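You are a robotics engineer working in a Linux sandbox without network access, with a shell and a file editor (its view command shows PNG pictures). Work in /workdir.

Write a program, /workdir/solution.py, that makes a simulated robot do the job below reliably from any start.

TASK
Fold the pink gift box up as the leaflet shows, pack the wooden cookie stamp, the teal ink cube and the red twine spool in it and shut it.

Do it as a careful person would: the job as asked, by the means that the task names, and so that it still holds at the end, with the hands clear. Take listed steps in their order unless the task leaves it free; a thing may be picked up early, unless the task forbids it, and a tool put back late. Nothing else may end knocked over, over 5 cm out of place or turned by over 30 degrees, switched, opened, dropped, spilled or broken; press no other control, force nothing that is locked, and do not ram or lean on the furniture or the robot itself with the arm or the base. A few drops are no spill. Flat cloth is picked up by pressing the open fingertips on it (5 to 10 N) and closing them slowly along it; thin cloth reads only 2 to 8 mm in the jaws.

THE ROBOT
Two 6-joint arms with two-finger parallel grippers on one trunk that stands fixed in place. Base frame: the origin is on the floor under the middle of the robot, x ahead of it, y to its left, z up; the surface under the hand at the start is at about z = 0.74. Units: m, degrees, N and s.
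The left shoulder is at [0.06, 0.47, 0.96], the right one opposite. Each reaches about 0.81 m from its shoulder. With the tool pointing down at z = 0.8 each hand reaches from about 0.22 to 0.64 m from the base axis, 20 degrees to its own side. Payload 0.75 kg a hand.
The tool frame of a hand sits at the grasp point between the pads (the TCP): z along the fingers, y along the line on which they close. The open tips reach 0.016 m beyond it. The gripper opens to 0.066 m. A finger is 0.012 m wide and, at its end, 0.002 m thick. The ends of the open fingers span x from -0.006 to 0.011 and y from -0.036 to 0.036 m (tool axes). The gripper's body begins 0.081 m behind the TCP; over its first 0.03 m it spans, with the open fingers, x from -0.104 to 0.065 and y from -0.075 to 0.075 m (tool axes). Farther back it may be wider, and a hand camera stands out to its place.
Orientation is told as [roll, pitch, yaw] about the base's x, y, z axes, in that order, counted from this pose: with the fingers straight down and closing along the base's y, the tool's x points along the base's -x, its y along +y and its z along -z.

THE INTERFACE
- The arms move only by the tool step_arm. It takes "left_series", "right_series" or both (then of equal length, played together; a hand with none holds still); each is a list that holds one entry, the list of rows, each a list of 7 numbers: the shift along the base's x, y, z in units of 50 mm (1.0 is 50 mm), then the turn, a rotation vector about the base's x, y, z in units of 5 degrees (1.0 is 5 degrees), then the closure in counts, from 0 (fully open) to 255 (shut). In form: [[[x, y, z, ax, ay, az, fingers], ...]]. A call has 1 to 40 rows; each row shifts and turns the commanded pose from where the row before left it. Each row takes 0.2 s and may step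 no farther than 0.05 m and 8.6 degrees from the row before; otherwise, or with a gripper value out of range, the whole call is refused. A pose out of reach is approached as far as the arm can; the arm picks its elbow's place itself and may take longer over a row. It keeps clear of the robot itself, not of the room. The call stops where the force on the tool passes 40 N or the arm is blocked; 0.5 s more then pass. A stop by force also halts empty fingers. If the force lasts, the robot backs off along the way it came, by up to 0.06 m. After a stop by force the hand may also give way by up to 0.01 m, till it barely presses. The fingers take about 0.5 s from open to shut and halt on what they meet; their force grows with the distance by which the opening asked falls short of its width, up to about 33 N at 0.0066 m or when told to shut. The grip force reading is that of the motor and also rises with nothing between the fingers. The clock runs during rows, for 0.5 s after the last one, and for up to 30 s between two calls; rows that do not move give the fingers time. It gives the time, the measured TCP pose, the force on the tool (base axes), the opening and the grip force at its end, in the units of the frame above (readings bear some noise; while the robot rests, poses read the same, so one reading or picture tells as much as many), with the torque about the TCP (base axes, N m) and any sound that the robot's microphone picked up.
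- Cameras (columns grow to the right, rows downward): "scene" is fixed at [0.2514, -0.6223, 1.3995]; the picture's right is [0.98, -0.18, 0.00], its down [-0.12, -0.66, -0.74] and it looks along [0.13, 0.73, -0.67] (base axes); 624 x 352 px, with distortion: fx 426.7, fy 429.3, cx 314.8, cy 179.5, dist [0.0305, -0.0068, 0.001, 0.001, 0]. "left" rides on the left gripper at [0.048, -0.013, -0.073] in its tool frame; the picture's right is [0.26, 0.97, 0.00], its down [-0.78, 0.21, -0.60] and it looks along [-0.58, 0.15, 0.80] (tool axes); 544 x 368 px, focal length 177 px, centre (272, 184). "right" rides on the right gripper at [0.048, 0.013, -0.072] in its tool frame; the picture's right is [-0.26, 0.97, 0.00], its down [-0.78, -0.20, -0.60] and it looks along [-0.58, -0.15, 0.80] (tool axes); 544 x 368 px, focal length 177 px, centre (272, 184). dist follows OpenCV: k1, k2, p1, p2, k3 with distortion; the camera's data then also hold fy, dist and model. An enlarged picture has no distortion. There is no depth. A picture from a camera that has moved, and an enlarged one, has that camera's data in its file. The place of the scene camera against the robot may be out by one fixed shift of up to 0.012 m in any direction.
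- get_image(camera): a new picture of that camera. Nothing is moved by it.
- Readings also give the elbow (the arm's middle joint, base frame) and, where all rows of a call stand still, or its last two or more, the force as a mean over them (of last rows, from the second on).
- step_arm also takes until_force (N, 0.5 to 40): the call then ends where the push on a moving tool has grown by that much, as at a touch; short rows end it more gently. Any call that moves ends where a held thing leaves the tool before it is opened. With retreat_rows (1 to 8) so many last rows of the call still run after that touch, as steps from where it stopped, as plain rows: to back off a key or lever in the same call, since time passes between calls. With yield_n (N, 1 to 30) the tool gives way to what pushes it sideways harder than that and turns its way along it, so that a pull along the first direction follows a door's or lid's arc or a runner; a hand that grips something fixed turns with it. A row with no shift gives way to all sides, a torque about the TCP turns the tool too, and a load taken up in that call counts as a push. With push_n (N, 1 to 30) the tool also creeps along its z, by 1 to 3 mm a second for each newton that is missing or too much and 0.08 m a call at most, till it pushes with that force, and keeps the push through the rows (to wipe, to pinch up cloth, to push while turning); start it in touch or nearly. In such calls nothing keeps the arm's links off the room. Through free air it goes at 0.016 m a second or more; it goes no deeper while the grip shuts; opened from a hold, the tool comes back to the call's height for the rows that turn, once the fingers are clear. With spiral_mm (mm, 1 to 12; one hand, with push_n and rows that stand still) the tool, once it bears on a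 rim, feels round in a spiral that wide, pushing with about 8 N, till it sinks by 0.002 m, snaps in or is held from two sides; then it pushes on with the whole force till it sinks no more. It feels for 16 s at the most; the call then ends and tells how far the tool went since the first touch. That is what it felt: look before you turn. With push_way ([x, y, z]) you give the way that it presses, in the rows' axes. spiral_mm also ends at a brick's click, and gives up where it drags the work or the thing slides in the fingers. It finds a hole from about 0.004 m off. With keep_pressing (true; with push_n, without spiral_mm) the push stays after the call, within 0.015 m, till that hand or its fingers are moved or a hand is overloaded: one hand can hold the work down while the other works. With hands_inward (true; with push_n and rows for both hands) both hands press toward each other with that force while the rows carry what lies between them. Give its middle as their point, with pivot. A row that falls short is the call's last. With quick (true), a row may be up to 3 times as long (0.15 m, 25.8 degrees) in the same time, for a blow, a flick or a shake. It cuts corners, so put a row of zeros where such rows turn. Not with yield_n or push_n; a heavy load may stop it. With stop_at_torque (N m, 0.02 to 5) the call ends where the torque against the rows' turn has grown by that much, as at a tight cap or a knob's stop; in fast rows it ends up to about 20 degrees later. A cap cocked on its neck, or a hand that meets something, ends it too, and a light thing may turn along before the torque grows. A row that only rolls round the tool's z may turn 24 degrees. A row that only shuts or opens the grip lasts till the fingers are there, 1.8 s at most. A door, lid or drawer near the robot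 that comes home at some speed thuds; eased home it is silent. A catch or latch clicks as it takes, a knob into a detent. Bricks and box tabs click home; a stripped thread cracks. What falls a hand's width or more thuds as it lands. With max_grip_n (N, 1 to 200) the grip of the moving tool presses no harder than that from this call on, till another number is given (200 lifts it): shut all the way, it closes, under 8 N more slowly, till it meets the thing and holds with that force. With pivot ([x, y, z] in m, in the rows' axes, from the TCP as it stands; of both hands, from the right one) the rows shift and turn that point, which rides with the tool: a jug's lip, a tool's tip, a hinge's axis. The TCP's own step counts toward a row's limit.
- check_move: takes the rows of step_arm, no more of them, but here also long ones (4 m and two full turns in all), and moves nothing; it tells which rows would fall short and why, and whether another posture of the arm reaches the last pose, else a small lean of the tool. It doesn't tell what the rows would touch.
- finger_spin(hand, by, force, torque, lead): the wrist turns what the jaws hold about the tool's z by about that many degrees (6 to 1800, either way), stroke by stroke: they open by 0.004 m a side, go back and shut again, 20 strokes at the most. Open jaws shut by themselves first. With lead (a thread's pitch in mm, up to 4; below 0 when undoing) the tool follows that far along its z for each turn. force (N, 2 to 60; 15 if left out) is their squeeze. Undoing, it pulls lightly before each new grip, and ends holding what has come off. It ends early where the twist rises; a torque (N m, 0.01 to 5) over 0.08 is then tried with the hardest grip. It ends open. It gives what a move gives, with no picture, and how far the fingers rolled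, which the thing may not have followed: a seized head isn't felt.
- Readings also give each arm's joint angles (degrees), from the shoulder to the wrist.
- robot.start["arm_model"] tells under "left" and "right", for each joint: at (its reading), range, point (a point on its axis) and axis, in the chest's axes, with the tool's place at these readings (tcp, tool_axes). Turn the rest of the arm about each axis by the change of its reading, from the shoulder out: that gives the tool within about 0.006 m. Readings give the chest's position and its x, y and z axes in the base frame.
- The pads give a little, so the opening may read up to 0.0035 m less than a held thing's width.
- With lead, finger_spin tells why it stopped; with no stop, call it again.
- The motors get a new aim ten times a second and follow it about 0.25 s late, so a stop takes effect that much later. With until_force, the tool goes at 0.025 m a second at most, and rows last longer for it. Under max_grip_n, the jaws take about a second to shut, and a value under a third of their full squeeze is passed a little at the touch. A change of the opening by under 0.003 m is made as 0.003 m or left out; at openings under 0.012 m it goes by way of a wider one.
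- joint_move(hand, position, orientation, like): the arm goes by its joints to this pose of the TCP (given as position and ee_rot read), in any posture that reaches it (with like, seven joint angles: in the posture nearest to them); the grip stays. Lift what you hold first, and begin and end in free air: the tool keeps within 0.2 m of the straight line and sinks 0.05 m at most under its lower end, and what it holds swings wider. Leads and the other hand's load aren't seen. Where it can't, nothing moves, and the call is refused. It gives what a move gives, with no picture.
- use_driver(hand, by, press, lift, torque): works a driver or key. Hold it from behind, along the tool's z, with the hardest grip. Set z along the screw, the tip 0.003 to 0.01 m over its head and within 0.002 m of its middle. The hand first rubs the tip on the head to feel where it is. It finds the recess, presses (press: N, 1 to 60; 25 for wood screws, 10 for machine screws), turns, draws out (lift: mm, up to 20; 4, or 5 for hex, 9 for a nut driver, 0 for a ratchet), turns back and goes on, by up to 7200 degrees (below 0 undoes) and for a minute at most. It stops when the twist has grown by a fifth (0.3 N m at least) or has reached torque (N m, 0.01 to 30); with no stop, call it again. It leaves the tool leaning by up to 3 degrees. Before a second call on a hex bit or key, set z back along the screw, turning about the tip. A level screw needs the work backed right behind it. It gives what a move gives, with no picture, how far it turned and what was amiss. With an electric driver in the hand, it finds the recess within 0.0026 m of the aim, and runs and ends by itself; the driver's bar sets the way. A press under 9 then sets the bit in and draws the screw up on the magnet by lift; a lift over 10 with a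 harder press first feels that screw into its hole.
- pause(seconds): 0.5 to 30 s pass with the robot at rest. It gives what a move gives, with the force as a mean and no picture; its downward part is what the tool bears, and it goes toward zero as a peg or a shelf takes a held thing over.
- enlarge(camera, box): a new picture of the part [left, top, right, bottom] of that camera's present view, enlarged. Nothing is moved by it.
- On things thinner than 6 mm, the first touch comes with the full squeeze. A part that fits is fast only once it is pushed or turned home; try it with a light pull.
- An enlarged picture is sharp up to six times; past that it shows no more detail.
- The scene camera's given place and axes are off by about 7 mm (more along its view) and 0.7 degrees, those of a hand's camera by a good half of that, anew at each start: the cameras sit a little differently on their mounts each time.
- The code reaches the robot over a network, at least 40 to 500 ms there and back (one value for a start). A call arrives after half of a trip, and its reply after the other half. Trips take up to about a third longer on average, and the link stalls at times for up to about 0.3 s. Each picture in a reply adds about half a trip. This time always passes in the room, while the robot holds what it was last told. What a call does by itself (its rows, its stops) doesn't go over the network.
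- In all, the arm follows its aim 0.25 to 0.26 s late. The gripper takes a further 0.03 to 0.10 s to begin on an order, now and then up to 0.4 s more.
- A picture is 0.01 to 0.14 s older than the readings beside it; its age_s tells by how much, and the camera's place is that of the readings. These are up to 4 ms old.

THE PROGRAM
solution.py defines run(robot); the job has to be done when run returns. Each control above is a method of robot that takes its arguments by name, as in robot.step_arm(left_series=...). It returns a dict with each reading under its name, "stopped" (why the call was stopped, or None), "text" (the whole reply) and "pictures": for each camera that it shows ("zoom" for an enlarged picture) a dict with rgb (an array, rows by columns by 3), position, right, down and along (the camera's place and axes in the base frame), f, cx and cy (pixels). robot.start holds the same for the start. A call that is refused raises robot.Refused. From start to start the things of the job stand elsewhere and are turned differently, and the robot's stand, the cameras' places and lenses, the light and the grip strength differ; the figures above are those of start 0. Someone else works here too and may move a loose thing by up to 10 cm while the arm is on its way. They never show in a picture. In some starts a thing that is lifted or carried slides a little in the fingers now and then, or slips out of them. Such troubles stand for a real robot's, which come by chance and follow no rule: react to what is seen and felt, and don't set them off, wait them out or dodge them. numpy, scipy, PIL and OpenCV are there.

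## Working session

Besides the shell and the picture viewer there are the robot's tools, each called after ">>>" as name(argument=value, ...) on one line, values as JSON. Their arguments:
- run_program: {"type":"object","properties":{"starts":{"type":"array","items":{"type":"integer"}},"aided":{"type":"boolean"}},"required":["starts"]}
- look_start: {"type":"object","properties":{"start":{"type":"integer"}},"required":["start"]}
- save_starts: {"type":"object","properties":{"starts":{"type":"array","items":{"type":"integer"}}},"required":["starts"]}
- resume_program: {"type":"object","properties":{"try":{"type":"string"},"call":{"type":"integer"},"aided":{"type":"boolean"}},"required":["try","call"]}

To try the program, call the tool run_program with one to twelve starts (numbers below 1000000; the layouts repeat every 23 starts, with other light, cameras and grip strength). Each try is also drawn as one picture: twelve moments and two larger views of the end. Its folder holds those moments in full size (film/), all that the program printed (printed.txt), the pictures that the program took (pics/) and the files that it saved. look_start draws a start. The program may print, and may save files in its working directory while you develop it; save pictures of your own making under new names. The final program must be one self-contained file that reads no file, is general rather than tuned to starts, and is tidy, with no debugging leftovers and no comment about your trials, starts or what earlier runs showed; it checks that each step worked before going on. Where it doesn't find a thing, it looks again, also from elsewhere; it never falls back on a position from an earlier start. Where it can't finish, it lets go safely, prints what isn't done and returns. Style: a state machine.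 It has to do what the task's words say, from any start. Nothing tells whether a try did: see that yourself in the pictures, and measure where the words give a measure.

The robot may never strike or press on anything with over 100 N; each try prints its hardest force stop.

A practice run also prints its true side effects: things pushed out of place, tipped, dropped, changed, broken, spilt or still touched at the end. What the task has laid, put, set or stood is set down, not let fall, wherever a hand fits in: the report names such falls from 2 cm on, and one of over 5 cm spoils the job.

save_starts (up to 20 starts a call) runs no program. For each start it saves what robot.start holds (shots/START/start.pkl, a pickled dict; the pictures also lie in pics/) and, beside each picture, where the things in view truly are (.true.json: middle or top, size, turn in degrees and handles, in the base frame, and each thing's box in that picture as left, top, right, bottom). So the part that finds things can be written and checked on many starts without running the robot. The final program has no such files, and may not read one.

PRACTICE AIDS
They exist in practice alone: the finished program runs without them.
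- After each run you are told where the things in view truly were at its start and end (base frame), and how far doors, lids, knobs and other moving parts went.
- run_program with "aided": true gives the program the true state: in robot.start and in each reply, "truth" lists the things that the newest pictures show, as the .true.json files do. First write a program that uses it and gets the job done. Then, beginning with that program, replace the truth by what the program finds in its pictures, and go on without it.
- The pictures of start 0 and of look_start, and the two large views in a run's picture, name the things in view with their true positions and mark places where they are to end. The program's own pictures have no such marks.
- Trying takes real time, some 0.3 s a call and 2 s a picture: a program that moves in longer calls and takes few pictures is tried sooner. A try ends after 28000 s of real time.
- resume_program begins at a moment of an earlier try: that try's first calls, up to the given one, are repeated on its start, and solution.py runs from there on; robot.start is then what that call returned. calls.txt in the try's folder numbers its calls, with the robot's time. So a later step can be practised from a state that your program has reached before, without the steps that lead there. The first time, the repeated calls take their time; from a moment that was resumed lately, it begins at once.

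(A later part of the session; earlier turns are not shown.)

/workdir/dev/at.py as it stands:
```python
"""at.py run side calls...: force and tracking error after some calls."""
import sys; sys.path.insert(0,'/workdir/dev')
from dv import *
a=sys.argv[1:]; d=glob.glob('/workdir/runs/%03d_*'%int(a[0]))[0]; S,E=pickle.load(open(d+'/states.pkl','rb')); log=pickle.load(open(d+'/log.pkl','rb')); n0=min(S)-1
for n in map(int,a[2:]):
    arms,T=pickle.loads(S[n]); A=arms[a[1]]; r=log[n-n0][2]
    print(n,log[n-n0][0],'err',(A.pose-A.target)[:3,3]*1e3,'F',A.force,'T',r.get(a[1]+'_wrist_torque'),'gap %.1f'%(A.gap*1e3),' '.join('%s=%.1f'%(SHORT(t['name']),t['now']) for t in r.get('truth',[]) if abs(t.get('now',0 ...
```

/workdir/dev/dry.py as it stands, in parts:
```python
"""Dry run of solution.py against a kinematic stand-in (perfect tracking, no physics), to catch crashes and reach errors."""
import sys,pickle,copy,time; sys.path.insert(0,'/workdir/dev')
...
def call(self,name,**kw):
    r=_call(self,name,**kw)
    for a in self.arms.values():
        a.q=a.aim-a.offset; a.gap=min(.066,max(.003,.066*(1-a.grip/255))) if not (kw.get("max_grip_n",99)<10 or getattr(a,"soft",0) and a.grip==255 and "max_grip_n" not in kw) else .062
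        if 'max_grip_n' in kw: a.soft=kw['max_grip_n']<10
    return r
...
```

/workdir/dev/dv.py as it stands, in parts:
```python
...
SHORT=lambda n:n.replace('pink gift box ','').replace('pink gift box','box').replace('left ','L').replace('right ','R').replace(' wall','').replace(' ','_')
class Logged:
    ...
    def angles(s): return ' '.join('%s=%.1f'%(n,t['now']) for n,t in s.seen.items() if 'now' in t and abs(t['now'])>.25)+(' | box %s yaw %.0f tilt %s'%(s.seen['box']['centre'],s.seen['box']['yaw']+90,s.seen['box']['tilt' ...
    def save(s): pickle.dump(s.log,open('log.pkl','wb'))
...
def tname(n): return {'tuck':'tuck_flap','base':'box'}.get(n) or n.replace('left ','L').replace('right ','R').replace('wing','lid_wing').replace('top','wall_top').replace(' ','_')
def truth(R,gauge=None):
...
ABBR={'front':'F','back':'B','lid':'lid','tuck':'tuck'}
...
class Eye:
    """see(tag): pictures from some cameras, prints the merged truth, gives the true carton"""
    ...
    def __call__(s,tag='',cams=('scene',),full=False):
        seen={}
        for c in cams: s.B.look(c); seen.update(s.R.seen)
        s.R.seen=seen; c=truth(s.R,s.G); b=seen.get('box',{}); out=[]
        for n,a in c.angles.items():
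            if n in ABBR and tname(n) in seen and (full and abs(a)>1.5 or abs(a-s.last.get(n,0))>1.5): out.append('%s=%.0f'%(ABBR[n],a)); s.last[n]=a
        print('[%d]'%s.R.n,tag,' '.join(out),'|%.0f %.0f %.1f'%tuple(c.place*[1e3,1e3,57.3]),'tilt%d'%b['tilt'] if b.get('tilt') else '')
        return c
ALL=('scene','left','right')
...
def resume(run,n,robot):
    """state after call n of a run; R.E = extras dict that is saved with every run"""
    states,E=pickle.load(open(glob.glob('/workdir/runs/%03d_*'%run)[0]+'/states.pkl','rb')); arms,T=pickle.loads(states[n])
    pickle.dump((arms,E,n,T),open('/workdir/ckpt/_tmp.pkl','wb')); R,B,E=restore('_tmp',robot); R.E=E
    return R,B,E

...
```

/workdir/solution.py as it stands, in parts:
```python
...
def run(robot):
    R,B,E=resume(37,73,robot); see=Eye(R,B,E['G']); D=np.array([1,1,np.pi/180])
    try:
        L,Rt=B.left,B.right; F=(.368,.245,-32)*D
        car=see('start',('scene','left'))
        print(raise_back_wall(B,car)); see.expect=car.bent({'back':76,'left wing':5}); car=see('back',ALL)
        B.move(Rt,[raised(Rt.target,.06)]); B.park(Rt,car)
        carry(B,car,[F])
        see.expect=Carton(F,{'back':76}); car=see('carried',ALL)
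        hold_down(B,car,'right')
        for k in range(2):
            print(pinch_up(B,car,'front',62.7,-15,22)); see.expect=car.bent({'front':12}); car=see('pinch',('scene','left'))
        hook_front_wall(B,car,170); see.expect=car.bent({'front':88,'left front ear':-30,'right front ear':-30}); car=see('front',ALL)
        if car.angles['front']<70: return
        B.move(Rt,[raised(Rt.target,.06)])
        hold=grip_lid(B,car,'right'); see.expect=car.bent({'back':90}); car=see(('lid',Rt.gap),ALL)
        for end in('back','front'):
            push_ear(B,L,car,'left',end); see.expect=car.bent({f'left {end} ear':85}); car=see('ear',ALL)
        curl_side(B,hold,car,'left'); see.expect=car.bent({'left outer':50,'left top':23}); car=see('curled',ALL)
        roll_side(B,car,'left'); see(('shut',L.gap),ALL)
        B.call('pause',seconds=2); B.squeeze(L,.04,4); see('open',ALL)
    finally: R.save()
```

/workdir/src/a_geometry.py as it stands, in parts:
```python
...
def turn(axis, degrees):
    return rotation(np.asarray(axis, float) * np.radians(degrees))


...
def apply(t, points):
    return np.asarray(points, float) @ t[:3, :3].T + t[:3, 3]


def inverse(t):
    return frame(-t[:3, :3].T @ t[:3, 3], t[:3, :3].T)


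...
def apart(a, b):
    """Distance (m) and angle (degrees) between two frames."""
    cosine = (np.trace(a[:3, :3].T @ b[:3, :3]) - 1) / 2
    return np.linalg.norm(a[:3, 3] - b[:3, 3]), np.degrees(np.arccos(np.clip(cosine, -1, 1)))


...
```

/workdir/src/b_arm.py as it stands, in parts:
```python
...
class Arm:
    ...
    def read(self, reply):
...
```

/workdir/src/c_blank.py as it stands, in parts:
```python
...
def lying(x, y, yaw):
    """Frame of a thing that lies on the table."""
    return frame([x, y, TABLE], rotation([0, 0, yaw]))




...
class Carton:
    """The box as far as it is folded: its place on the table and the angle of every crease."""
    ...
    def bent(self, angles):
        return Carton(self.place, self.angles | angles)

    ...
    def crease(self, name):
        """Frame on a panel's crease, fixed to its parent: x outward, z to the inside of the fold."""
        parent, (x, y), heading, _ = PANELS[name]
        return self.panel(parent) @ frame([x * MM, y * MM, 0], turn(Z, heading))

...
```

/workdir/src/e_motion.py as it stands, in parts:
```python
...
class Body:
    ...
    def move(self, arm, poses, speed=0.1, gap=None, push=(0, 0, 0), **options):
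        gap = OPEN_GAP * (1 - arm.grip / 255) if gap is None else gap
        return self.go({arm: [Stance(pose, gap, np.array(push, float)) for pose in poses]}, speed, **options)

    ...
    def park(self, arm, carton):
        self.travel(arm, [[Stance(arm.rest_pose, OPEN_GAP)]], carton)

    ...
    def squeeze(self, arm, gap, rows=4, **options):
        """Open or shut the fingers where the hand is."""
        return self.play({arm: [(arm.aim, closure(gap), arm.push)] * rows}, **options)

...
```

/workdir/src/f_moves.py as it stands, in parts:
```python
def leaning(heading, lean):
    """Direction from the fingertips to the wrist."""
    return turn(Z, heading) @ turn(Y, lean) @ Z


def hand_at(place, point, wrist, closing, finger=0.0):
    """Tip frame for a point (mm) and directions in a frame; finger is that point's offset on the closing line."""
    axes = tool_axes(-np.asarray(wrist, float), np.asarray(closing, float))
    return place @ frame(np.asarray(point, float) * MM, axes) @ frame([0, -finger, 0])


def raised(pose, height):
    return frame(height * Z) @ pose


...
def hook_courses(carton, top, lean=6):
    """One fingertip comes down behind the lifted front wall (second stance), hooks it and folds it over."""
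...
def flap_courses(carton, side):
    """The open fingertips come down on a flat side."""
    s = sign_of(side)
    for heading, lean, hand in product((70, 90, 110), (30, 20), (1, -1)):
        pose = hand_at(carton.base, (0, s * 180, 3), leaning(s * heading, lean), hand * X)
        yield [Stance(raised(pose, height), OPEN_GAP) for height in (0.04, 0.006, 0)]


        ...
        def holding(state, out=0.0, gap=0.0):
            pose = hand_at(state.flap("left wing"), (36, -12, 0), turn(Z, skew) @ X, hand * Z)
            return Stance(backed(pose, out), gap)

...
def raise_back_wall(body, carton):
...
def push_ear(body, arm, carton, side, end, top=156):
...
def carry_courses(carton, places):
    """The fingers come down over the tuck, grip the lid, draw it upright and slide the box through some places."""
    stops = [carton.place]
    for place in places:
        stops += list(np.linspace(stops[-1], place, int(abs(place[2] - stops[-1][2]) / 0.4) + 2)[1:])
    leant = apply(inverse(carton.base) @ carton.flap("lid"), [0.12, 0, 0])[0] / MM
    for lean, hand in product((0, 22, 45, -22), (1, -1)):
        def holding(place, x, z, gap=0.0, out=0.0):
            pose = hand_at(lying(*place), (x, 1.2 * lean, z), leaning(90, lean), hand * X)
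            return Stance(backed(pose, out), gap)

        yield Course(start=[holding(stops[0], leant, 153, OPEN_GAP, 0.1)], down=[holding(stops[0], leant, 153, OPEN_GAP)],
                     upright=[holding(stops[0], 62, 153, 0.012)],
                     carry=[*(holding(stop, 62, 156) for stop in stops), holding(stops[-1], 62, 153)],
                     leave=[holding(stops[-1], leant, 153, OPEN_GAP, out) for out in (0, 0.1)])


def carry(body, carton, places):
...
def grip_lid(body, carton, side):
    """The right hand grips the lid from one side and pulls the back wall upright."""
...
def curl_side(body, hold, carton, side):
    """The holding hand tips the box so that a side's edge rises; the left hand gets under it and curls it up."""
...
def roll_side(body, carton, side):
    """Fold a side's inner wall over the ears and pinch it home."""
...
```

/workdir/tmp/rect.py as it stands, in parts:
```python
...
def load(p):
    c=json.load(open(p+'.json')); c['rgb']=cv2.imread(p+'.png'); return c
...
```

View /workdir/runs/038_start16/film.png

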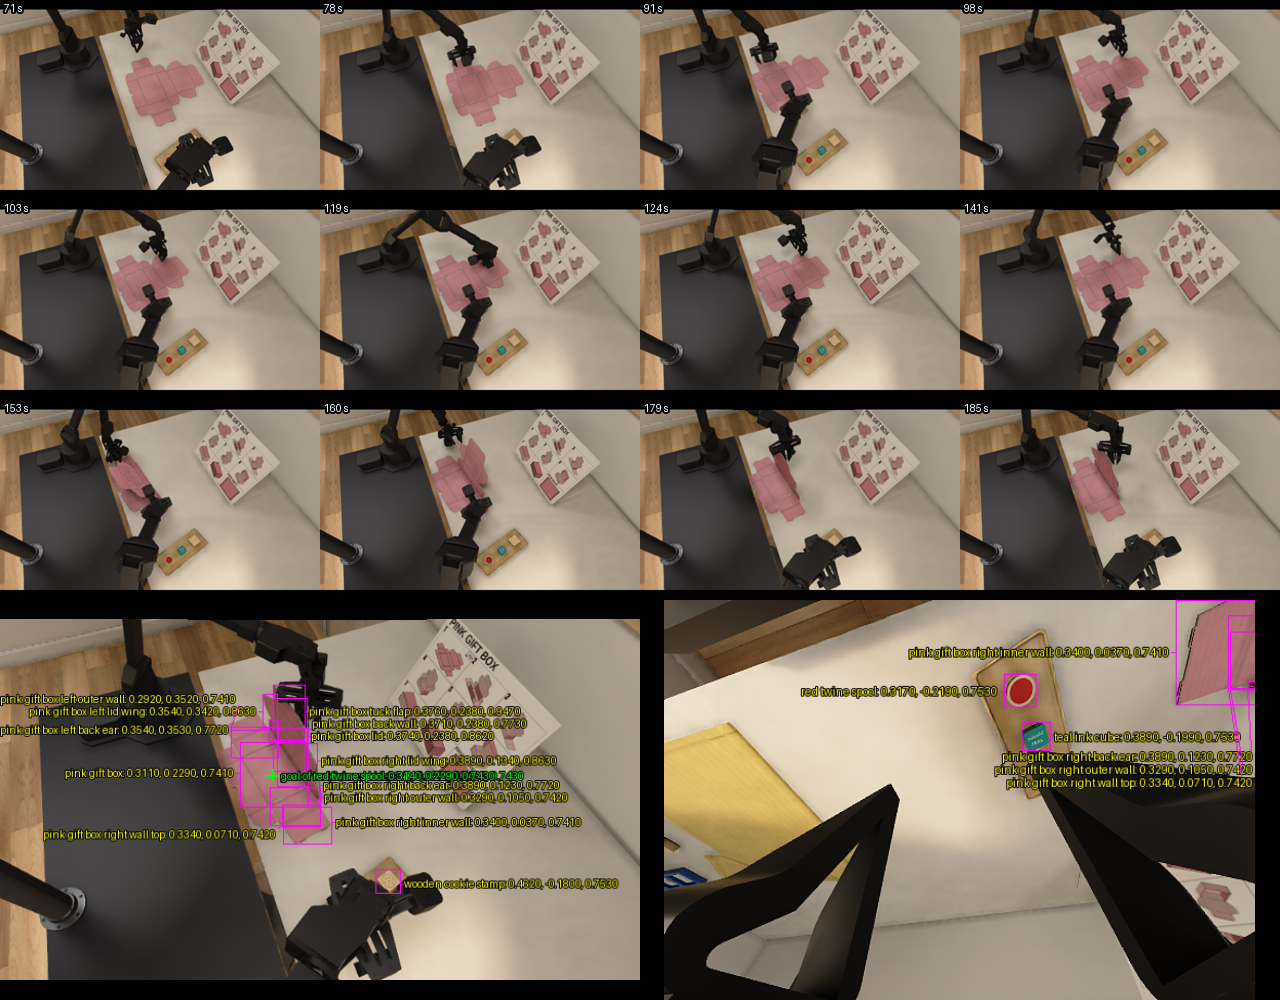

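```bash
cd /workdir; python3 - <<'E'
s=open('dev/dv.py').read()
s=s.replace("""        s.R.seen=seen; c=truth(s.R,s.G); b=seen.get('box',{}); out=[]
""","""        ex=getattr(s,'expect',None)
        if ex:
            for n,a in ex.angles.items():
                if n!='base' and tname(n) not in seen and tname(n) in s.R.T: s.R.T[tname(n)]=dict(s.R.T[tname(n)],now=a)
        s.expect=None; s.R.seen=seen; c=truth(s.R,s.G); b=seen.get('box',{}); out=[]
""")
open('dev/dv.py','w').write(s)
s=open('solution.py').read()
s=s.replace("resume(37,73,robot)","resume(38,88,robot)").replace("""        car=see('start',('scene','left'))
        print(raise_back_wall(B,car)); see.expect=car.bent({'back':76,'left wing':5}); car=see('back',ALL)
""","""        see.expect=truth(R,E['G']).bent({'back':73}); car=see('start',('scene','left'))
""")
open('solution.py','w').write(s)
E
python3 dev/dry.py
```

```text
True
True
  cost 0.9 left ['left back ear'] post 0.60 (d0.57 pitch27 slack10) front/d405@8:5 left front ear/d405@7:5 left wing/cam@4:8
  cost 0.8 left ['left front ear'] post 0.01 (d0.39 pitch34 slack34) left back ear/fing46@8:1 front/fing64@8:6
dry ok 3.0s rows 511
```

>>> resume_program(try="038_start16", call=88, aided=true)

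```text
start 16: the program ran to its end; ended at 266 s after 60 calls; force stops 0; side effects: gift box right inner is still touched; picture: runs/039_start16/film.png
truly, at the start (base frame, m): pink gift box middle [0.382, 0.183, 0.741], turned -91.0 degrees; wooden cookie stamp middle [0.462, -0.18, 0.753], turned 105.0 degrees; pink gift box inside top [0.386, 0.183, 0.743], turned -91.0 degrees; teal ink cube middle [0.389, -0.199, 0.753], turned 105.0 degrees; red twine spool middle [0.317, -0.219, 0.753], turned 105.0 degrees; pink gift box front wall middle [0.292, 0.184, 0.741], turned to 0.0 degrees (shut 90.0, open 0.0); narrow kit tray middle [0.389, -0.199, 0.745], turned 105.0 degrees; pink gift box right front ear middle [0.292, 0.068, 0.741], turned to -0.0 degrees (shut 90.0, open 0.0); pink gift box right outer wall middle [0.381, 0.058, 0.741], turned to -0.0 degrees (shut 90.0, open 0.0); pink gift box right wall top middle [0.38, 0.023, 0.741], turned to 0.0 degrees (shut 90.0, open 0.0); pink gift box back wall middle [0.473, 0.182, 0.741], turned to -0.0 degrees (shut 90.0, open 0.0); pink gift box left front ear middle [0.294, 0.3, 0.741], turned to -0.0 degrees (shut 90.0, open 0.0); pink gift box right inner wall middle [0.38, -0.011, 0.741], turned to 0.0 degrees (shut 90.0, open 0.0); pink gift box right back ear middle [0.47, 0.066, 0.741], turned to 0.0 degrees (shut 90.0, open 0.0); pink gift box left outer wall middle [0.383, 0.308, 0.741], turned to -0.0 degrees (shut 90.0, open 0.0); pink gift box left wall top middle [0.384, 0.343, 0.741], turned to 0.0 degrees (shut 90.0, open 0.0)
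truly, at the end (base frame, m): pink gift box middle [0.407, 0.194, 0.742], turned -137.0 degrees; wooden cookie stamp middle [0.462, -0.18, 0.753], turned 105.0 degrees; pink gift box inside top [0.41, 0.191, 0.743], turned -137.0 degrees; teal ink cube middle [0.389, -0.199, 0.753], turned 105.0 degrees; red twine spool middle [0.317, -0.219, 0.753], turned 105.0 degrees; pink gift box right wall top middle [0.291, 0.085, 0.741], turned to -0.0 degrees (shut 90.0, open 0.0); pink gift box right inner wall middle [0.266, 0.061, 0.741], turned to 0.1 degrees (shut 90.0, open 0.0); pink gift box right outer wall middle [0.316, 0.108, 0.742], turned to -0.1 degrees (shut 90.0, open 0.0); pink gift box right front ear middle [0.263, 0.178, 0.752], turned to 0.8 degrees (shut 90.0, open 0.0); pink gift box right back ear middle [0.37, 0.064, 0.77], turned to -1.2 degrees (shut 90.0, open 0.0); pink gift box front wall middle [0.347, 0.258, 0.752], turned to 19.2 degrees (shut 90.0, open 0.0); pink gift box right lid wing middle [0.399, 0.05, 0.856], turned to 0.0 degrees (shut 90.0, open 0.0); pink gift box left front ear middle [0.432, 0.337, 0.751], turned to -0.0 degrees (shut 90.0, open 0.0); pink gift box back wall middle [0.455, 0.143, 0.771], turned to 70.3 degrees (shut 90.0, open 0.0); pink gift box lid middle [0.475, 0.122, 0.855], turned to 0.6 degrees (shut 90.0, open 0.0); pink gift box left outer wall middle [0.498, 0.28, 0.742], turned to 0.6 degrees (shut 90.0, open 0.0)
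truly, parts that move: pink gift box front wall turns from 90 (shut) to 0 (open) degrees: 0 at the start, 0 to 32.9 on the way, 19.2 at the end; pink gift box right front ear turns from 90 (shut) to 0 (open) degrees: -0 at the start, -0 to 0.9 on the way, 0.8 at the end; pink gift box right outer wall turns from 90 (shut) to 0 (open) degrees: -0 at the start, -0.1 to 0.3 on the way, -0.1 at the end; pink gift box right wall top turns from 90 (shut) to 0 (open) degrees: 0 at the start, -0.3 to 0 on the way, -0 at the end; pink gift box back wall turns from 90 (shut) to 0 (open) degrees: -0 at the start, -0 to 84.9 on the way, 70.3 at the end; pink gift box left front ear turns from 90 (shut) to 0 (open) degrees: -0 at the start, -0 to 0.1 on the way, -0 at the end; pink gift box right inner wall turns from 90 (shut) to 0 (open) degrees: 0 at the start, 0 to 0.4 on the way, 0.1 at the end; pink gift box right back ear turns from 90 (shut) to 0 (open) degrees: 0 at the start, -1.5 to 0 on the way, -1.2 at the end
[90] start Lw=9 |328 234 8.7 
[105] carried B=75 |357 239 -31.0 
  cost 0.9 right ['right outer'] post 0.02 (d0.52 pitch38 slack20) stand/rail@2:1
  [109] REACH row 1: the arm would meet the robot's body; short by 0.009 m and 1.0 degrees)
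ri
True
[124] pinch F=9 |359 242 -31.0 
True
[139] pinch F=14 |358 242 -31.0 
[148] front F=19 B=70 |407 193 -46.9
```

```bash
cd /workdir; python3 - <<'E'
s=open('src/f_moves.py').read()
s=s.replace('''    for heading, lean, hand in product((70, 90, 110), (30, 20), (1, -1)):
        pose = hand_at(carton.base, (0, s * 180, 3), leaning(s * heading, lean), hand * X)
''','''    for heading, lean, x, hand in product((90, 70, 50, 110), (30, 20), (0, 14), (1, -1)):
        pose = hand_at(carton.base, (x, s * 182, 3), leaning(s * heading, lean), hand * turn(Z, s * heading) @ Y)
''').replace("holding(stops[0], 62, 153, 0.012)","holding(stops[0], 68, 153, 0.012)").replace("holding(stop, 62, 156)","holding(stop, 70, 156)").replace("holding(stops[-1], 62, 153)","holding(stops[-1], 70, 153)")
open('src/f_moves.py','w').write(s)
s=open('solution.py').read()
s=s.replace("resume(38,88,robot)","resume(39,105,robot)").replace("""        B.move(Rt,[raised(Rt.target,.06)]); B.park(Rt,car)
        carry(B,car,[F])
        see.expect=Carton(F,{'back':76}); car=see('carried',ALL)
""","").replace("{'back':73}","{'back':75}")
open('solution.py','w').write(s)
E
cat solution.py | sed -n 4,12p; python3 dev/dry.py
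```

```text
    R,B,E=resume(39,105,robot); see=Eye(R,B,E['G']); D=np.array([1,1,np.pi/180])
    try:
        L,Rt=B.left,B.right; F=(.368,.245,-32)*D
        see.expect=truth(R,E['G']).bent({'back':75}); car=see('start',('scene','left'))
        hold_down(B,car,'right')
        for k in range(2):
            print(pinch_up(B,car,'front',62.7,-15,22)); see.expect=car.bent({'front':12}); car=see('pinch',('scene','left'))
        hook_front_wall(B,car,170); see.expect=car.bent({'front':88,'left front ear':-30,'right front ear':-30}); car=see('front',ALL)
        if car.angles['front']<70: return
True
True
  cost 0.9 left ['left back ear'] post 0.32 (d0.56 pitch26 slack14) left wing/cam@5:2 front/d405@8:5 left front ear/d405@7:5
  cost 0.9 left ['left front ear'] post 0.05 (d0.38 pitch23 slack33) left back ear/fing32@10:1 front/fing64@8:6
dry ok 3.2s rows 567
```

>>> resume_program(try="039_start16", call=105, aided=true)

```text
start 16: the program ran to its end; ended at 272 s after 45 calls; force stops 0; side effects: gift box right side is still touched; gift box right inner is still touched; picture: runs/040_start16/film.png
truly, at the start (base frame, m): pink gift box middle [0.382, 0.183, 0.741], turned -91.0 degrees; wooden cookie stamp middle [0.462, -0.18, 0.753], turned 105.0 degrees; pink gift box inside top [0.386, 0.183, 0.743], turned -91.0 degrees; teal ink cube middle [0.389, -0.199, 0.753], turned 105.0 degrees; red twine spool middle [0.317, -0.219, 0.753], turned 105.0 degrees; pink gift box front wall middle [0.292, 0.184, 0.741], turned to 0.0 degrees (shut 90.0, open 0.0); narrow kit tray middle [0.389, -0.199, 0.745], turned 105.0 degrees; pink gift box right front ear middle [0.292, 0.068, 0.741], turned to -0.0 degrees (shut 90.0, open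 0.0); pink gift box right outer wall middle [0.381, 0.058, 0.741], turned to -0.0 degrees (shut 90.0, open 0.0); pink gift box right wall top middle [0.38, 0.023, 0.741], turned to 0.0 degrees (shut 90.0, open 0.0); pink gift box back wall middle [0.473, 0.182, 0.741], turned to -0.0 degrees (shut 90.0, open 0.0); pink gift box left front ear middle [0.294, 0.3, 0.741], turned to -0.0 degrees (shut 90.0, open 0.0); pink gift box right inner wall middle [0.38, -0.011, 0.741], turned to 0.0 degrees (shut 90.0, open 0.0); pink gift box right back ear middle [0.47, 0.066, 0.741], turned to 0.0 degrees (shut 90.0, open 0.0); pink gift box left outer wall middle [0.383, 0.308, 0.741], turned to -0.0 degrees (shut 90.0, open 0.0); pink gift box left wall top middle [0.384, 0.343, 0.741], turned to 0.0 degrees (shut 90.0, open 0.0)
truly, at the end (base frame, m): pink gift box middle [0.413, 0.183, 0.742], turned -141.0 degrees; wooden cookie stamp middle [0.462, -0.18, 0.753], turned 105.0 degrees; pink gift box inside top [0.415, 0.18, 0.743], turned -141.0 degrees; teal ink cube middle [0.389, -0.199, 0.753], turned 105.0 degrees; red twine spool middle [0.317, -0.219, 0.753], turned 105.0 degrees; pink gift box right inner wall middle [0.261, 0.062, 0.741], turned to 0.0 degrees (shut 90.0, open 0.0); pink gift box right wall top middle [0.288, 0.084, 0.741], turned to -0.0 degrees (shut 90.0, open 0.0); pink gift box right outer wall middle [0.315, 0.105, 0.741], turned to -0.0 degrees (shut 90.0, open 0.0); pink gift box right back ear middle [0.365, 0.056, 0.77], turned to -1.1 degrees (shut 90.0, open 0.0); pink gift box right front ear middle [0.267, 0.179, 0.75], turned to 0.8 degrees (shut 90.0, open 0.0); pink gift box front wall middle [0.357, 0.253, 0.75], turned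 to 16.5 degrees (shut 90.0, open 0.0); pink gift box right lid wing middle [0.392, 0.04, 0.856], turned to 0.0 degrees (shut 90.0, open 0.0); pink gift box left front ear middle [0.449, 0.325, 0.75], turned to -0.1 degrees (shut 90.0, open 0.0); pink gift box back wall middle [0.456, 0.129, 0.771], turned to 70.4 degrees (shut 90.0, open 0.0); pink gift box lid middle [0.474, 0.106, 0.855], turned to 0.7 degrees (shut 90.0, open 0.0); pink gift box left outer wall middle [0.51, 0.261, 0.742], turned to 0.0 degrees (shut 90.0, open 0.0)
truly, parts that move: pink gift box front wall turns from 90 (shut) to 0 (open) degrees: 0 at the start, 0 to 32.4 on the way, 16.5 at the end; pink gift box right front ear turns from 90 (shut) to 0 (open) degrees: -0 at the start, -0 to 0.9 on the way, 0.8 at the end; pink gift box right outer wall turns from 90 (shut) to 0 (open) degrees: -0 at the start, -0 to 0.2 on the way, -0 at the end; pink gift box right wall top turns from 90 (shut) to 0 (open) degrees: 0 at the start, -0.3 to 0 on the way, -0 at the end; pink gift box back wall turns from 90 (shut) to 0 (open) degrees: -0 at the start, -0 to 84.9 on the way, 70.4 at the end; pink gift box left front ear turns from 90 (shut) to 0 (open) degrees: -0 at the start, -0.1 to 0.1 on the way, -0.1 at the end; pink gift box right inner wall turns from 90 (shut) to 0 (open) degrees: 0 at the start, -0.1 to 0.4 on the way, 0 at the end; pink gift box right back ear turns from 90 (shut) to 0 (open) degrees: 0 at the start, -1.4 to 0 on the way, -1.1 at the end
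[107] start B=75 Lw=9 |357 239 -31.0 
True
[126] pinch F=9 |358 240 -31.2 
True
[141] pinch F=14 |358 240 -31.3 
[150] front F=16 B=70 |412 182 -51.6
```

```bash
cd /workdir; python3 dev/at.py 40 right 108 109 110 111 126 141 142 143 144 145 147 | cut -c1-130; python3 dev/at.py 40 left 142 143 144 145 146 147 | cut -c1-200;  cat runs/040_start16/calls.txt | sed -n 140,150p | cut -c1-100; ls runs/040_start16/film
```

```text
108 step_arm err [-1.46 -1.13 -0.67] F [-4.2 -8.2  2.9] T [-0.05, -0.03, -0.05] gap 66.0 Llid_wing=8.7 back=75.4
109 step_arm err [-1.32 -0.37 -0.45] F [-4.3 -9.1  3.4] T [-0.12, 0.06, 0.03] gap 66.0 Llid_wing=8.7 back=75.4
110 step_arm err [-0.67  2.46  3.63] F [-4.9 -8.9  5.4] T [-0.12, 0.24, 0.1] gap 66.0 Llid_wing=8.7 back=75.0
111 step_arm err [-0.86  2.8   3.35] F [ 4.1  9.3 14.4] T [-0.09, 0.44, 0.08] gap 65.8 Llid_wing=8.7 back=74.8
126 get_image err [-0.95  1.62  3.44] F [ 3.2  5.2 15.4] T None gap 65.8 front=8.7 back=74.8
141 get_image err [-1.07  1.43  3.45] F [ 1.2  4.  15.4] T None gap 65.8 front=13.8 back=74.8
142 step_arm err [-1.07  1.43  3.45] F [ 1.5  5.  15.5] T [0.02, 0.39, -0.11] gap 65.8 front=13.8 back=74.8
143 step_arm err [-1.07  1.43  3.45] F [ 1.2  3.9 15. ] T [0.03, 0.43, -0.11] gap 65.8 front=13.8 back=74.8
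144 step_arm err [ 3.79 -3.42  3.01] F [ 2.1 -2.  21.2] T [-0.09, 0.14, -0.15] gap 66.0 front=16.8 back=72.1
145 pause err [ 3.66 -3.81  2.92] F [ 0.4 -3.6 21.3] T [-0.19, 0.18, -0.13] gap 66.0 front=17.5 back=72.0
147 step_arm err [ 1.59 -2.96  3.12] F [ 0.  -3.4 20.4] T [-0.18, 0.45, 0.31] gap 65.8 front=16.5 back=70.4 Llid_wing=8.7
142 step_arm err [-0.69 -0.8   1.82] F [ 3.7 -2.5 -2.2] T [0.08, 0.03, 0.05] gap 66.0 front=13.8 back=74.8
143 step_arm err [-1.35  0.12  1.99] F [-2.   0.4  3.6] T [0.07, 0.05, 0.0] gap 66.0 front=13.8 back=74.8
144 step_arm err [ 4.46 17.62 -1.47] F [-5.6 15.4  5.6] T [0.08, 0.04, -0.28] gap 41.5 front=16.8 back=72.1
145 pause err [ 7.11 16.11 -0.66] F [-3.6 13.   3. ] T [0.06, -0.18, -0.23] gap 30.0 front=17.5 back=72.0
146 step_arm err [ 1.01 -1.01  1.47] F [ 5.7 -3.3 -3.6] T [0.05, 0.09, -0.03] gap 66.0 front=16.5 back=70.4
147 step_arm err [-0.22 -2.65  1.41] F [-1.   0.1 -4.9] T [-0.01, -0.09, 0.02] gap 66.0 front=16.5 back=70.4 Llid_wing=8.7
140 248.5 s get_image
141 248.6 s get_image
142 254.8 s step_arm
143 256.2 s step_arm
144 261.7 s step_arm
145 268.3 s pause
146 270.3 s step_arm
147 271.6 s step_arm
148 271.7 s get_image
149 271.8 s get_image
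150 272.0 s get_image
00_160s.png
01_172s.png
02_184s.png
03_188s.png
04_201s.png
05_215s.png
06_224s.png
07_240s.png
08_248s.png
09_262s.png
10_272s.png
11_272s.png
```

```bash
cd /workdir; python3 - <<'E'
from PIL import Image
ims=[Image.open(f'runs/040_start16/film/{n}.png') for n in('08_248s','09_262s')]
print(ims[0].size)
W,H=ims[0].size
c=[i.crop((int(W*.28),int(H*.05),int(W*.72),int(H*.7))) for i in ims]
c=[i.resize((600,int(600*i.size[1]/i.size[0])),Image.LANCZOS) for i in c]
o=Image.new('RGB',(1200,c[0].size[1])); o.paste(c[0],(0,0)); o.paste(c[1],(600,0)); o.save('tmp/a.png')
E
```

```text
(640, 400)
```

View /workdir/tmp/a.png

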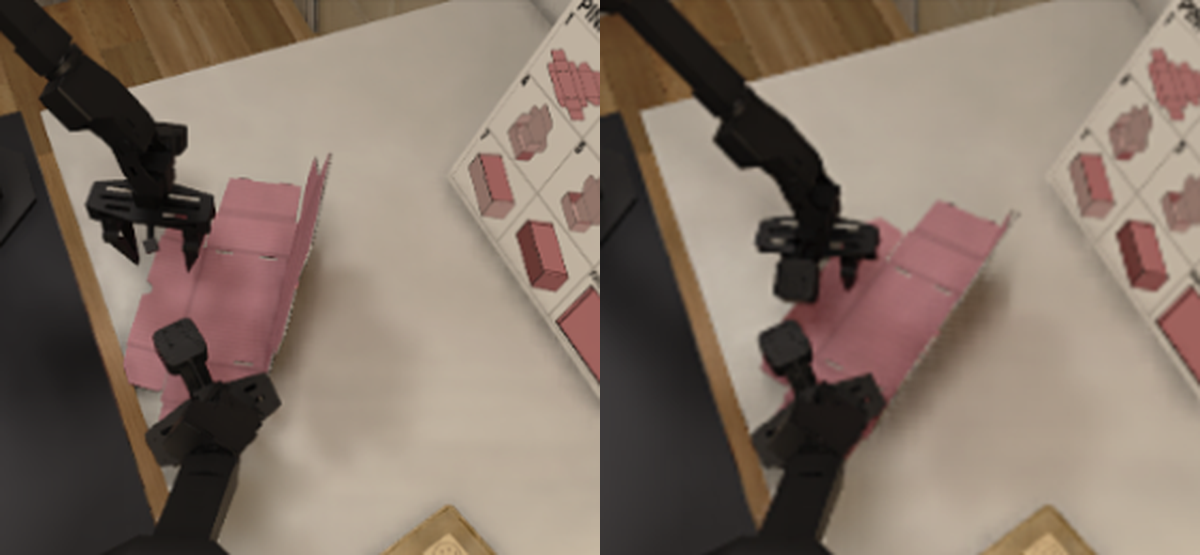

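```bash
cd /workdir; cat >> dev/dv.py <<'E'
def trace_steps(R,B,G,arm,stances,names,ref,speed=.04):
    """one call per stance; prints angles, box place, tip in the ref frame (mm), lag and force"""
    for k,st in enumerate(stances):
        B.go({arm:[st]},speed); c=truth(R,G); I=inverse(ref)
        print(k,' '.join('%s=%.0f'%(ABBR[n],R.seen[tname(n)]['now']) for n in names if tname(n) in R.seen),'|%.0f %.0f %.0f'%tuple(c.place*[1e3,1e3,57.3]),
              'tip',np.round(apply(I,arm.pose[:3,3])*1e3).astype(int),'lag',np.round(I[:3,:3]@(arm.pose-arm.target)[:3,3]*1e3).astype(int),'F',np.round(I[:3,:3]@arm.force).astype(int),'g%.0f'%(arm.gap*1e3))
E
cp solution.py tmp/main6.py; cat > solution.py <<'E'
import sys; sys.path.insert(0,'/workdir/dev')
from dv import *
def run(robot):
    R,B,E=resume(40,143,robot); see=Eye(R,B,E['G']); L=B.left
    try:
        car=see('start',('left','scene'))
        course=min(hook_courses(car,170),key=lambda c:apart(c[1].pose,L.target)[1])
        trace_steps(R,B,E['G'],L,course[2:11],['front'],car.crease('front'))
        see('end',ALL)
    finally: R.save()
E
python3 dev/dry.py | tail -1
```

```text
dry ok 0.0s rows 15
```

>>> resume_program(try="040_start16", call=143, aided=true)

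```text
start 16: the program ran to its end; ended at 267 s after 14 calls; force stops 0; side effects: gift box front is still touched; gift box right side is still touched; gift box right roll is still touched; gift box right inner is still touched; picture: runs/041_start16/film.png
truly, at the start (base frame, m): pink gift box middle [0.382, 0.183, 0.741], turned -91.0 degrees; wooden cookie stamp middle [0.462, -0.18, 0.753], turned 105.0 degrees; pink gift box inside top [0.386, 0.183, 0.743], turned -91.0 degrees; teal ink cube middle [0.389, -0.199, 0.753], turned 105.0 degrees; red twine spool middle [0.317, -0.219, 0.753], turned 105.0 degrees; pink gift box front wall middle [0.292, 0.184, 0.741], turned to 0.0 degrees (shut 90.0, open 0.0); narrow kit tray middle [0.389, -0.199, 0.745], turned 105.0 degrees; pink gift box right front ear middle [0.292, 0.068, 0.741], turned to -0.0 degrees (shut 90.0, open 0.0); pink gift box right outer wall middle [0.381, 0.058, 0.741], turned to -0.0 degrees (shut 90.0, open 0.0); pink gift box right wall top middle [0.38, 0.023, 0.741], turned to 0.0 degrees (shut 90.0, open 0.0); pink gift box back wall middle [0.473, 0.182, 0.741], turned to -0.0 degrees (shut 90.0, open 0.0); pink gift box left front ear middle [0.294, 0.3, 0.741], turned to -0.0 degrees (shut 90.0, open 0.0); pink gift box right inner wall middle [0.38, -0.011, 0.741], turned to 0.0 degrees (shut 90.0, open 0.0); pink gift box right back ear middle [0.47, 0.066, 0.741], turned to 0.0 degrees (shut 90.0, open 0.0); pink gift box left outer wall middle [0.383, 0.308, 0.741], turned to -0.0 degrees (shut 90.0, open 0.0); pink gift box left wall top middle [0.384, 0.343, 0.741], turned to 0.0 degrees (shut 90.0, open 0.0)
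truly, at the end (base frame, m): pink gift box middle [0.397, 0.207, 0.761], turned -134.0 degrees; wooden cookie stamp middle [0.462, -0.18, 0.753], turned 105.0 degrees; pink gift box inside top [0.4, 0.204, 0.762], turned -134.0 degrees; teal ink cube middle [0.389, -0.199, 0.753], turned 105.0 degrees; red twine spool middle [0.317, -0.219, 0.753], turned 105.0 degrees; pink gift box right inner wall middle [0.263, 0.069, 0.741], turned to 0.4 degrees (shut 90.0, open 0.0); pink gift box front wall middle [0.334, 0.265, 0.777], turned to 31.5 degrees (shut 90.0, open 0.0); pink gift box right wall top middle [0.287, 0.093, 0.742], turned to 5.4 degrees (shut 90.0, open 0.0); pink gift box right outer wall middle [0.311, 0.118, 0.745], turned to 2.1 degrees (shut 90.0, open 0.0); pink gift box right back ear middle [0.363, 0.074, 0.773], turned to -1.2 degrees (shut 90.0, open 0.0); pink gift box right front ear middle [0.255, 0.182, 0.761], turned to 0.8 degrees (shut 90.0, open 0.0); pink gift box left front ear middle [0.415, 0.347, 0.793], turned to 0.1 degrees (shut 90.0, open 0.0); pink gift box back wall middle [0.443, 0.157, 0.791], turned to 73.5 degrees (shut 90.0, open 0.0); pink gift box left outer wall middle [0.483, 0.296, 0.778], turned to -0.1 degrees (shut 90.0, open 0.0); pink gift box right lid wing middle [0.38, 0.056, 0.862], turned to 0.0 degrees (shut 90.0, open 0.0); pink gift box left wall top middle [0.507, 0.321, 0.783], turned to 0.2 degrees (shut 90.0, open 0.0)
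truly, parts that move: pink gift box front wall turns from 90 (shut) to 0 (open) degrees: 0 at the start, 0 to 32.4 on the way, 31.5 at the end; pink gift box right front ear turns from 90 (shut) to 0 (open) degrees: -0 at the start, -0 to 0.8 on the way, 0.8 at the end; pink gift box right outer wall turns from 90 (shut) to 0 (open) degrees: -0 at the start, -0 to 2.2 on the way, 2.1 at the end; pink gift box right wall top turns from 90 (shut) to 0 (open) degrees: 0 at the start, -0.1 to 5.4 on the way, 5.4 at the end; pink gift box back wall turns from 90 (shut) to 0 (open) degrees: -0 at the start, -0 to 75.4 on the way, 73.5 at the end; pink gift box left front ear turns from 90 (shut) to 0 (open) degrees: -0 at the start, -0 to 0.1 on the way, 0.1 at the end; pink gift box right inner wall turns from 90 (shut) to 0 (open) degrees: 0 at the start, 0 to 2.9 on the way, 0.4 at the end; pink gift box right back ear turns from 90 (shut) to 0 (open) degrees: 0 at the start, -1.4 to 0 on the way, -1.2 at the end
[145] start F=14 B=75 |358 240 -31.3 
0 F=14 |358 240 -31 tip [22  1  7] lag [-1  1  1] F [5 0 2] g66
1 F=16 |358 240 -31 tip [19  2 18] lag [1 2 1] F [ 2  1 -7] g66
2 F=20 |360 238 -32 tip [15  3 28] lag [ 5  3 -1] F [ 5  2 -7] g66
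3 F=23 |365 234 -34 tip [ 7  1 36] lag [ 7  1 -2] F [ 5  0 -7] g66
4 F=26 |373 227 -36 tip [-4 -1 42] lag [ 7 -1 -3] F [12 -1  2] g66
5 F=28 |381 220 -39 tip [-16  -3  46] lag [ 8 -3 -2] F [12 -4  1] g66
6 F=28 |383 218 -40 tip [-18  -4  46] lag [ 8 -4 -3] F [12 -5  2] g66
7 F=30 |389 212 -42 tip [-26  -6  47] lag [ 7 -6 -2] F [12 -6  2] g62
8 F=32 |396 205 -44 tip [-34  -8  45] lag [ 7 -8 -2] F [12 -5  2] g56
[157] end F=32 Ro=2 Rt=5 |396 205 -44.3 tilt8
```

```bash
cd /workdir
cat > solution.py <<'E'
import sys; sys.path.insert(0,'/workdir/dev')
from dv import *
def run(robot):
    R,B,E=resume(36,174,robot); see=Eye(R,B,E['G']); D=np.array([1,1,np.pi/180])
    try:
        L,Rt=B.left,B.right; F=(.368,.245,-32)*D
        car=see('start',ALL,True)
        B.move(Rt,[raised(Rt.target,.06)]); B.park(Rt,car)
        carry(B,car,[F]); see.expect=Carton(F,car.angles); car=see('carried',ALL)
        B.park(L,car)
        hold=grip_lid(B,car,'right'); see.expect=car.bent({'back':90}); car=see(('lid',Rt.gap),ALL)
        for end in('back','front'):
            push_ear(B,L,car,'left',end); see.expect=car.bent({f'left {end} ear':85}); car=see('ear',ALL)
        curl_side(B,hold,car,'left'); see.expect=car.bent({'left outer':50,'left top':23}); car=see('curled',ALL)
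        roll_side(B,car,'left'); see(('shut',L.gap),ALL)
        B.call('pause',seconds=2); B.squeeze(L,.04,4); see('open',ALL)
    finally: R.save()
E
python3 dev/dry.py
```

```text
  cost 1.7 left ['left back ear'] post 0.61 (d0.57 pitch27 slack10) left wing/cam@5:-0 left front ear/d405@7:5 front/d405@8:7
  cost 0.8 left ['left front ear'] post 0.02 (d0.39 pitch34 slack34) left back ear/fing46@8:1 front/fing64@8:3 left wing/cam@8:9
dry ok 2.0s rows 355
```

>>> resume_program(try="036_start16", call=174, aided=true)

```text
start 16: the program ran to its end; ended at 412 s after 77 calls; force stops 0; side effects: gift box lid is still touched; picture: runs/042_start16/film.png
truly, at the start (base frame, m): pink gift box middle [0.382, 0.183, 0.741], turned -91.0 degrees; wooden cookie stamp middle [0.462, -0.18, 0.753], turned 105.0 degrees; pink gift box inside top [0.386, 0.183, 0.743], turned -91.0 degrees; teal ink cube middle [0.389, -0.199, 0.753], turned 105.0 degrees; red twine spool middle [0.317, -0.219, 0.753], turned 105.0 degrees; pink gift box front wall middle [0.292, 0.184, 0.741], turned to 0.0 degrees (shut 90.0, open 0.0); narrow kit tray middle [0.389, -0.199, 0.745], turned 105.0 degrees; pink gift box right front ear middle [0.292, 0.068, 0.741], turned to -0.0 degrees (shut 90.0, open 0.0); pink gift box right outer wall middle [0.381, 0.058, 0.741], turned to -0.0 degrees (shut 90.0, open 0.0); pink gift box right wall top middle [0.38, 0.023, 0.741], turned to 0.0 degrees (shut 90.0, open 0.0); pink gift box back wall middle [0.473, 0.182, 0.741], turned to -0.0 degrees (shut 90.0, open 0.0); pink gift box left front ear middle [0.294, 0.3, 0.741], turned to -0.0 degrees (shut 90.0, open 0.0); pink gift box right inner wall middle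 [0.38, -0.011, 0.741], turned to 0.0 degrees (shut 90.0, open 0.0); pink gift box right back ear middle [0.47, 0.066, 0.741], turned to 0.0 degrees (shut 90.0, open 0.0); pink gift box left outer wall middle [0.383, 0.308, 0.741], turned to -0.0 degrees (shut 90.0, open 0.0); pink gift box left wall top middle [0.384, 0.343, 0.741], turned to 0.0 degrees (shut 90.0, open 0.0)
truly, at the end (base frame, m): pink gift box middle [0.371, 0.239, 0.742], turned -122.0 degrees; wooden cookie stamp middle [0.462, -0.18, 0.753], turned 105.0 degrees; pink gift box inside top [0.375, 0.237, 0.743], turned -122.0 degrees; teal ink cube middle [0.389, -0.199, 0.753], turned 105.0 degrees; red twine spool middle [0.317, -0.219, 0.753], turned 105.0 degrees; pink gift box left front ear middle [0.391, 0.338, 0.773], turned to 79.8 degrees (shut 90.0, open 0.0); pink gift box right lid wing middle [0.371, 0.115, 0.862], turned to 0.0 degrees (shut 90.0, open 0.0); pink gift box left back ear middle [0.447, 0.296, 0.773], turned to 92.5 degrees (shut 90.0, open 0.0); pink gift box left outer wall middle [0.437, 0.345, 0.742], turned to 0.0 degrees (shut 90.0, open 0.0); pink gift box lid middle [0.426, 0.205, 0.862], turned to 2.3 degrees (shut 90.0, open 0.0); pink gift box left wall top middle [0.455, 0.375, 0.742], turned to 1.1 degrees (shut 90.0, open 0.0); pink gift box right back ear middle [0.363, 0.108, 0.772], turned to -1.0 degrees (shut 90.0, open 0.0); pink gift box front wall middle [0.32, 0.271, 0.773], turned to 87.0 degrees (shut 90.0, open 0.0); pink gift box back wall middle [0.423, 0.207, 0.773], turned to 86.4 degrees (shut 90.0, open 0.0); pink gift box left inner wall middle [0.473, 0.404, 0.743], turned to 1.1 degrees (shut 90.0, open 0.0); pink gift box left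 lid wing middle [0.476, 0.297, 0.863], turned to 13.6 degrees (shut 90.0, open 0.0)
truly, parts that move: pink gift box front wall turns from 90 (shut) to 0 (open) degrees: 0 at the start, 0 to 159.4 on the way, 87 at the end; pink gift box right front ear turns from 90 (shut) to 0 (open) degrees: -0 at the start, -67.3 to -0 on the way, -33.2 at the end; pink gift box right outer wall turns from 90 (shut) to 0 (open) degrees: -0 at the start, -0 to 2.5 on the way, 0.5 at the end; pink gift box right wall top turns from 90 (shut) to 0 (open) degrees: 0 at the start, -0.3 to 5.1 on the way, 1.2 at the end; pink gift box back wall turns from 90 (shut) to 0 (open) degrees: -0 at the start, -0 to 87.7 on the way, 86.4 at the end; pink gift box left front ear turns from 90 (shut) to 0 (open) degrees: -0 at the start, -67.3 to 138.6 on the way, 79.8 at the end; pink gift box right inner wall turns from 90 (shut) to 0 (open) degrees: 0 at the start, 0 to 0.4 on the way, 0.1 at the end; pink gift box right back ear turns from 90 (shut) to 0 (open) degrees: 0 at the start, -1.2 to 0 on the way, -1 at the end
[177] start F=91 B=75 Lfe=-33 Lw=14 Rfe=-33 |384 210 -20.3 
[190] carried B=78 |373 236 -32.2 
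[199] ('lid', 0.0018) B=84 lid=5 |375 235 -32.2 
  cost 1.2 left ['left back ear'] post 1.03 (d0.58 pitch27 slack6) left front ear/d405@7:6 left wing/cam@5:7 front/d405@8:7
[210] ear B=86 lid=3 Lbe=93 |373 236 -31.0 
  cost 0.7 left ['left front ear'] post 0.02 (d0.40 pitch32 slack33) left back ear/fing46@7:2 front/fing64@8:3
[221] ear Lfe=80 |373 236 -31.2 
[236] curled  |371 237 -31.9 
[246] ('shut', 0.0018) F=87 Lfe=90 |371 237 -31.8 
[251] open Lfe=80 |371 237 -31.8
```

```bash
cd /workdir; cat > dev/parts.py <<'E'
"""parts.py run name,name calls...: true centres (mm over table) of some parts after some calls."""
import sys; sys.path.insert(0,'/workdir/dev')
from dv import *
a=sys.argv[1:]; d=glob.glob('/workdir/runs/%03d_*'%int(a[0]))[0]; S,E=pickle.load(open(d+'/states.pkl','rb')); log=pickle.load(open(d+'/log.pkl','rb')); n0=min(S)-1
for n in map(int,a[2:]):
    r=log[n-n0][2]; T={SHORT(t['name']):t for t in r.get('truth',[])}; arms,_=pickle.loads(S[n])
    print(n,log[n-n0][0],' '.join('%s:z%.0f,%s'%(k,(T[k]['centre'][2]-.74)*1e3,T[k].get('now',T[k].get('tilt'))) for k in a[1].split(',') if k in T),'Lz%.0f'%((arms['left'].pose[2,3]-.74)*1e3),'Rerr',np.round((arms['right'].pose-arms['right'].target)[:3,3]*1e3,1),'%.1f'%apart(arms['right'].pose,arms['right'].target)[1])
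E
python3 dev/parts.py 42 box,Louter,Linner,back,lid,front 222 223 224 225 226 227 228 229 230 231 232; sed -n 221,236p runs/042_start16/calls.txt | tr '\n' ';'
```

```text
222 step_arm box:z2,0 Louter:z2,0.1 Linner:z3,1.0 back:z33,86.9 lid:z122,2.2 Lz85 Rerr [ 3.4 -0.9 -0.9] 0.2
223 step_arm box:z23,9 Louter:z42,0.1 Linner:z54,1.0 back:z54,87.0 lid:z142,1.9 Lz85 Rerr [ 3.7 -0.5  6.1] 0.9
224 step_arm box:z23,9 Louter:z43,0.1 Linner:z55,1.0 back:z55,87.0 lid:z142,1.9 Lz47 Rerr [ 3.5 -0.8  6.3] 1.2
225 step_arm box:z23,9 Louter:z43,0.1 Linner:z55,1.0 back:z55,87.0 lid:z142,1.9 Lz45 Rerr [ 3.5 -0.8  6.3] 1.3
226 step_arm box:z23,9 Louter:z43,0.1 Linner:z55,1.0 back:z54,87.0 lid:z142,1.9 Lz45 Rerr [ 3.3 -0.7  6.3] 1.3
227 step_arm box:z23,9 Louter:z43,0.1 Linner:z55,1.0 back:z54,87.1 lid:z142,1.9 Lz45 Rerr [ 3.3 -0.8  6.3] 1.4
228 step_arm box:z23,9 Louter:z43,0.1 Linner:z54,1.0 back:z54,87.1 lid:z142,1.9 Lz46 Rerr [ 2.8 -0.9  6.3] 1.3
229 step_arm box:z2,0 Louter:z2,0.0 Linner:z3,1.1 back:z33,86.8 lid:z122,2.1 Lz46 Rerr [ 1.2 -0.5 -1.3] 0.4
230 step_arm box:z2,0 Louter:z2,0.0 back:z33,86.7 lid:z122,2.1 front:z33,87.4 Lz116 Rerr [ 1.5 -0.3 -1.3] 0.3
231 pause box:z2,0 Louter:z2,0.0 back:z33,86.6 lid:z122,2.1 front:z33,87.4 Lz115 Rerr [ 1.6 -0.3 -1.3] 0.3
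232 step_arm box:z2,0 Louter:z2,0.0 Linner:z3,1.1 back:z33,86.6 lid:z122,2.1 Lz121 Rerr [ 1.4 -0.4 -1.4] 0.2
221 363.6 s get_image;222 365.6 s step_arm;223 367.0 s step_arm;224 368.4 s step_arm;225 369.4 s step_arm;226 370.5 s step_arm;227 371.5 s step_arm;228 372.9 s step_arm;229 374.4 s step_arm;230 380.8 s step_arm;231 385.4 s pause;232 388.5 s step_arm;233 389.7 s step_arm;234 389.8 s get_image;235 390.0 s get_image;236 390.1 s get_image;
```

```bash
cd /workdir; cat > tmp/t.py <<'E'
import sys; sys.path.insert(0,'/workdir/dev')
from dv import *
d='/workdir/runs/042_start16'; S,E=pickle.load(open(d+'/states.pkl','rb')); log=pickle.load(open(d+'/log.pkl','rb')); n0=min(S)-1
box=lying(.373,.236,np.radians(-31.2))
for n in (222,224,227,228,229,230):
    arms,T=pickle.loads(S[n]); L=arms['left']; P=inverse(box)@L.pose
    print(n,[np.round(apply(P,[0,s*L.gap/2,0])*1e3) for s in(1,-1)],np.round(P[:3,2],2),L.gap,[np.round(apply(inverse(box)@E['G'],np.array(T[k]['centre'])-[0,0,0])*1e3) for k in('Linner','box')])
print(E['G'])
E
python3 tmp/t.py; ls runs/042_start16/film
```

```text
222 [array([-14., 202., 108.]), array([-14., 248.,  61.])] [ 0.1  -0.71 -0.7 ] 0.066 [array([ -0., 194.,   3.]), array([ 0., -0.,  2.])]
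224 [array([-14., 192.,  71.]), array([-14., 238.,  24.])] [ 0.1  -0.71 -0.7 ] 0.066 [array([  3., 188.,  55.]), array([ 0., -3., 23.])]
227 [array([-13., 190.,  68.]), array([-13., 236.,  21.])] [ 0.1  -0.71 -0.7 ] 0.066 [array([  3., 188.,  55.]), array([ 0., -3., 23.])]
228 [array([-12., 166.,  69.]), array([-12., 212.,  22.])] [ 0.09 -0.71 -0.7 ] 0.066 [array([  3., 188.,  54.]), array([ 1., -4., 23.])]
229 [array([-12., 166.,  69.]), array([-12., 212.,  22.])] [ 0.1  -0.71 -0.7 ] 0.066 [array([  0., 193.,   3.]), array([-2., -1.,  2.])]
230 [array([-12.,   2., 139.]), array([-12.,  48.,  92.])] [ 0.1  -0.71 -0.7 ] 0.066 [array([  0., 193.,   3.]), array([-2., -1.,  2.])]
[[ 1.  0.  0. -0.]
 [-0.  1.  0. -0.]
 [ 0.  0.  1.  0.]
 [ 0.  0.  0.  1.]]
00_254s.png
01_273s.png
02_293s.png
03_303s.png
04_319s.png
05_339s.png
06_363s.png
07_363s.png
08_385s.png
09_390s.png
10_411s.png
11_412s.png
```

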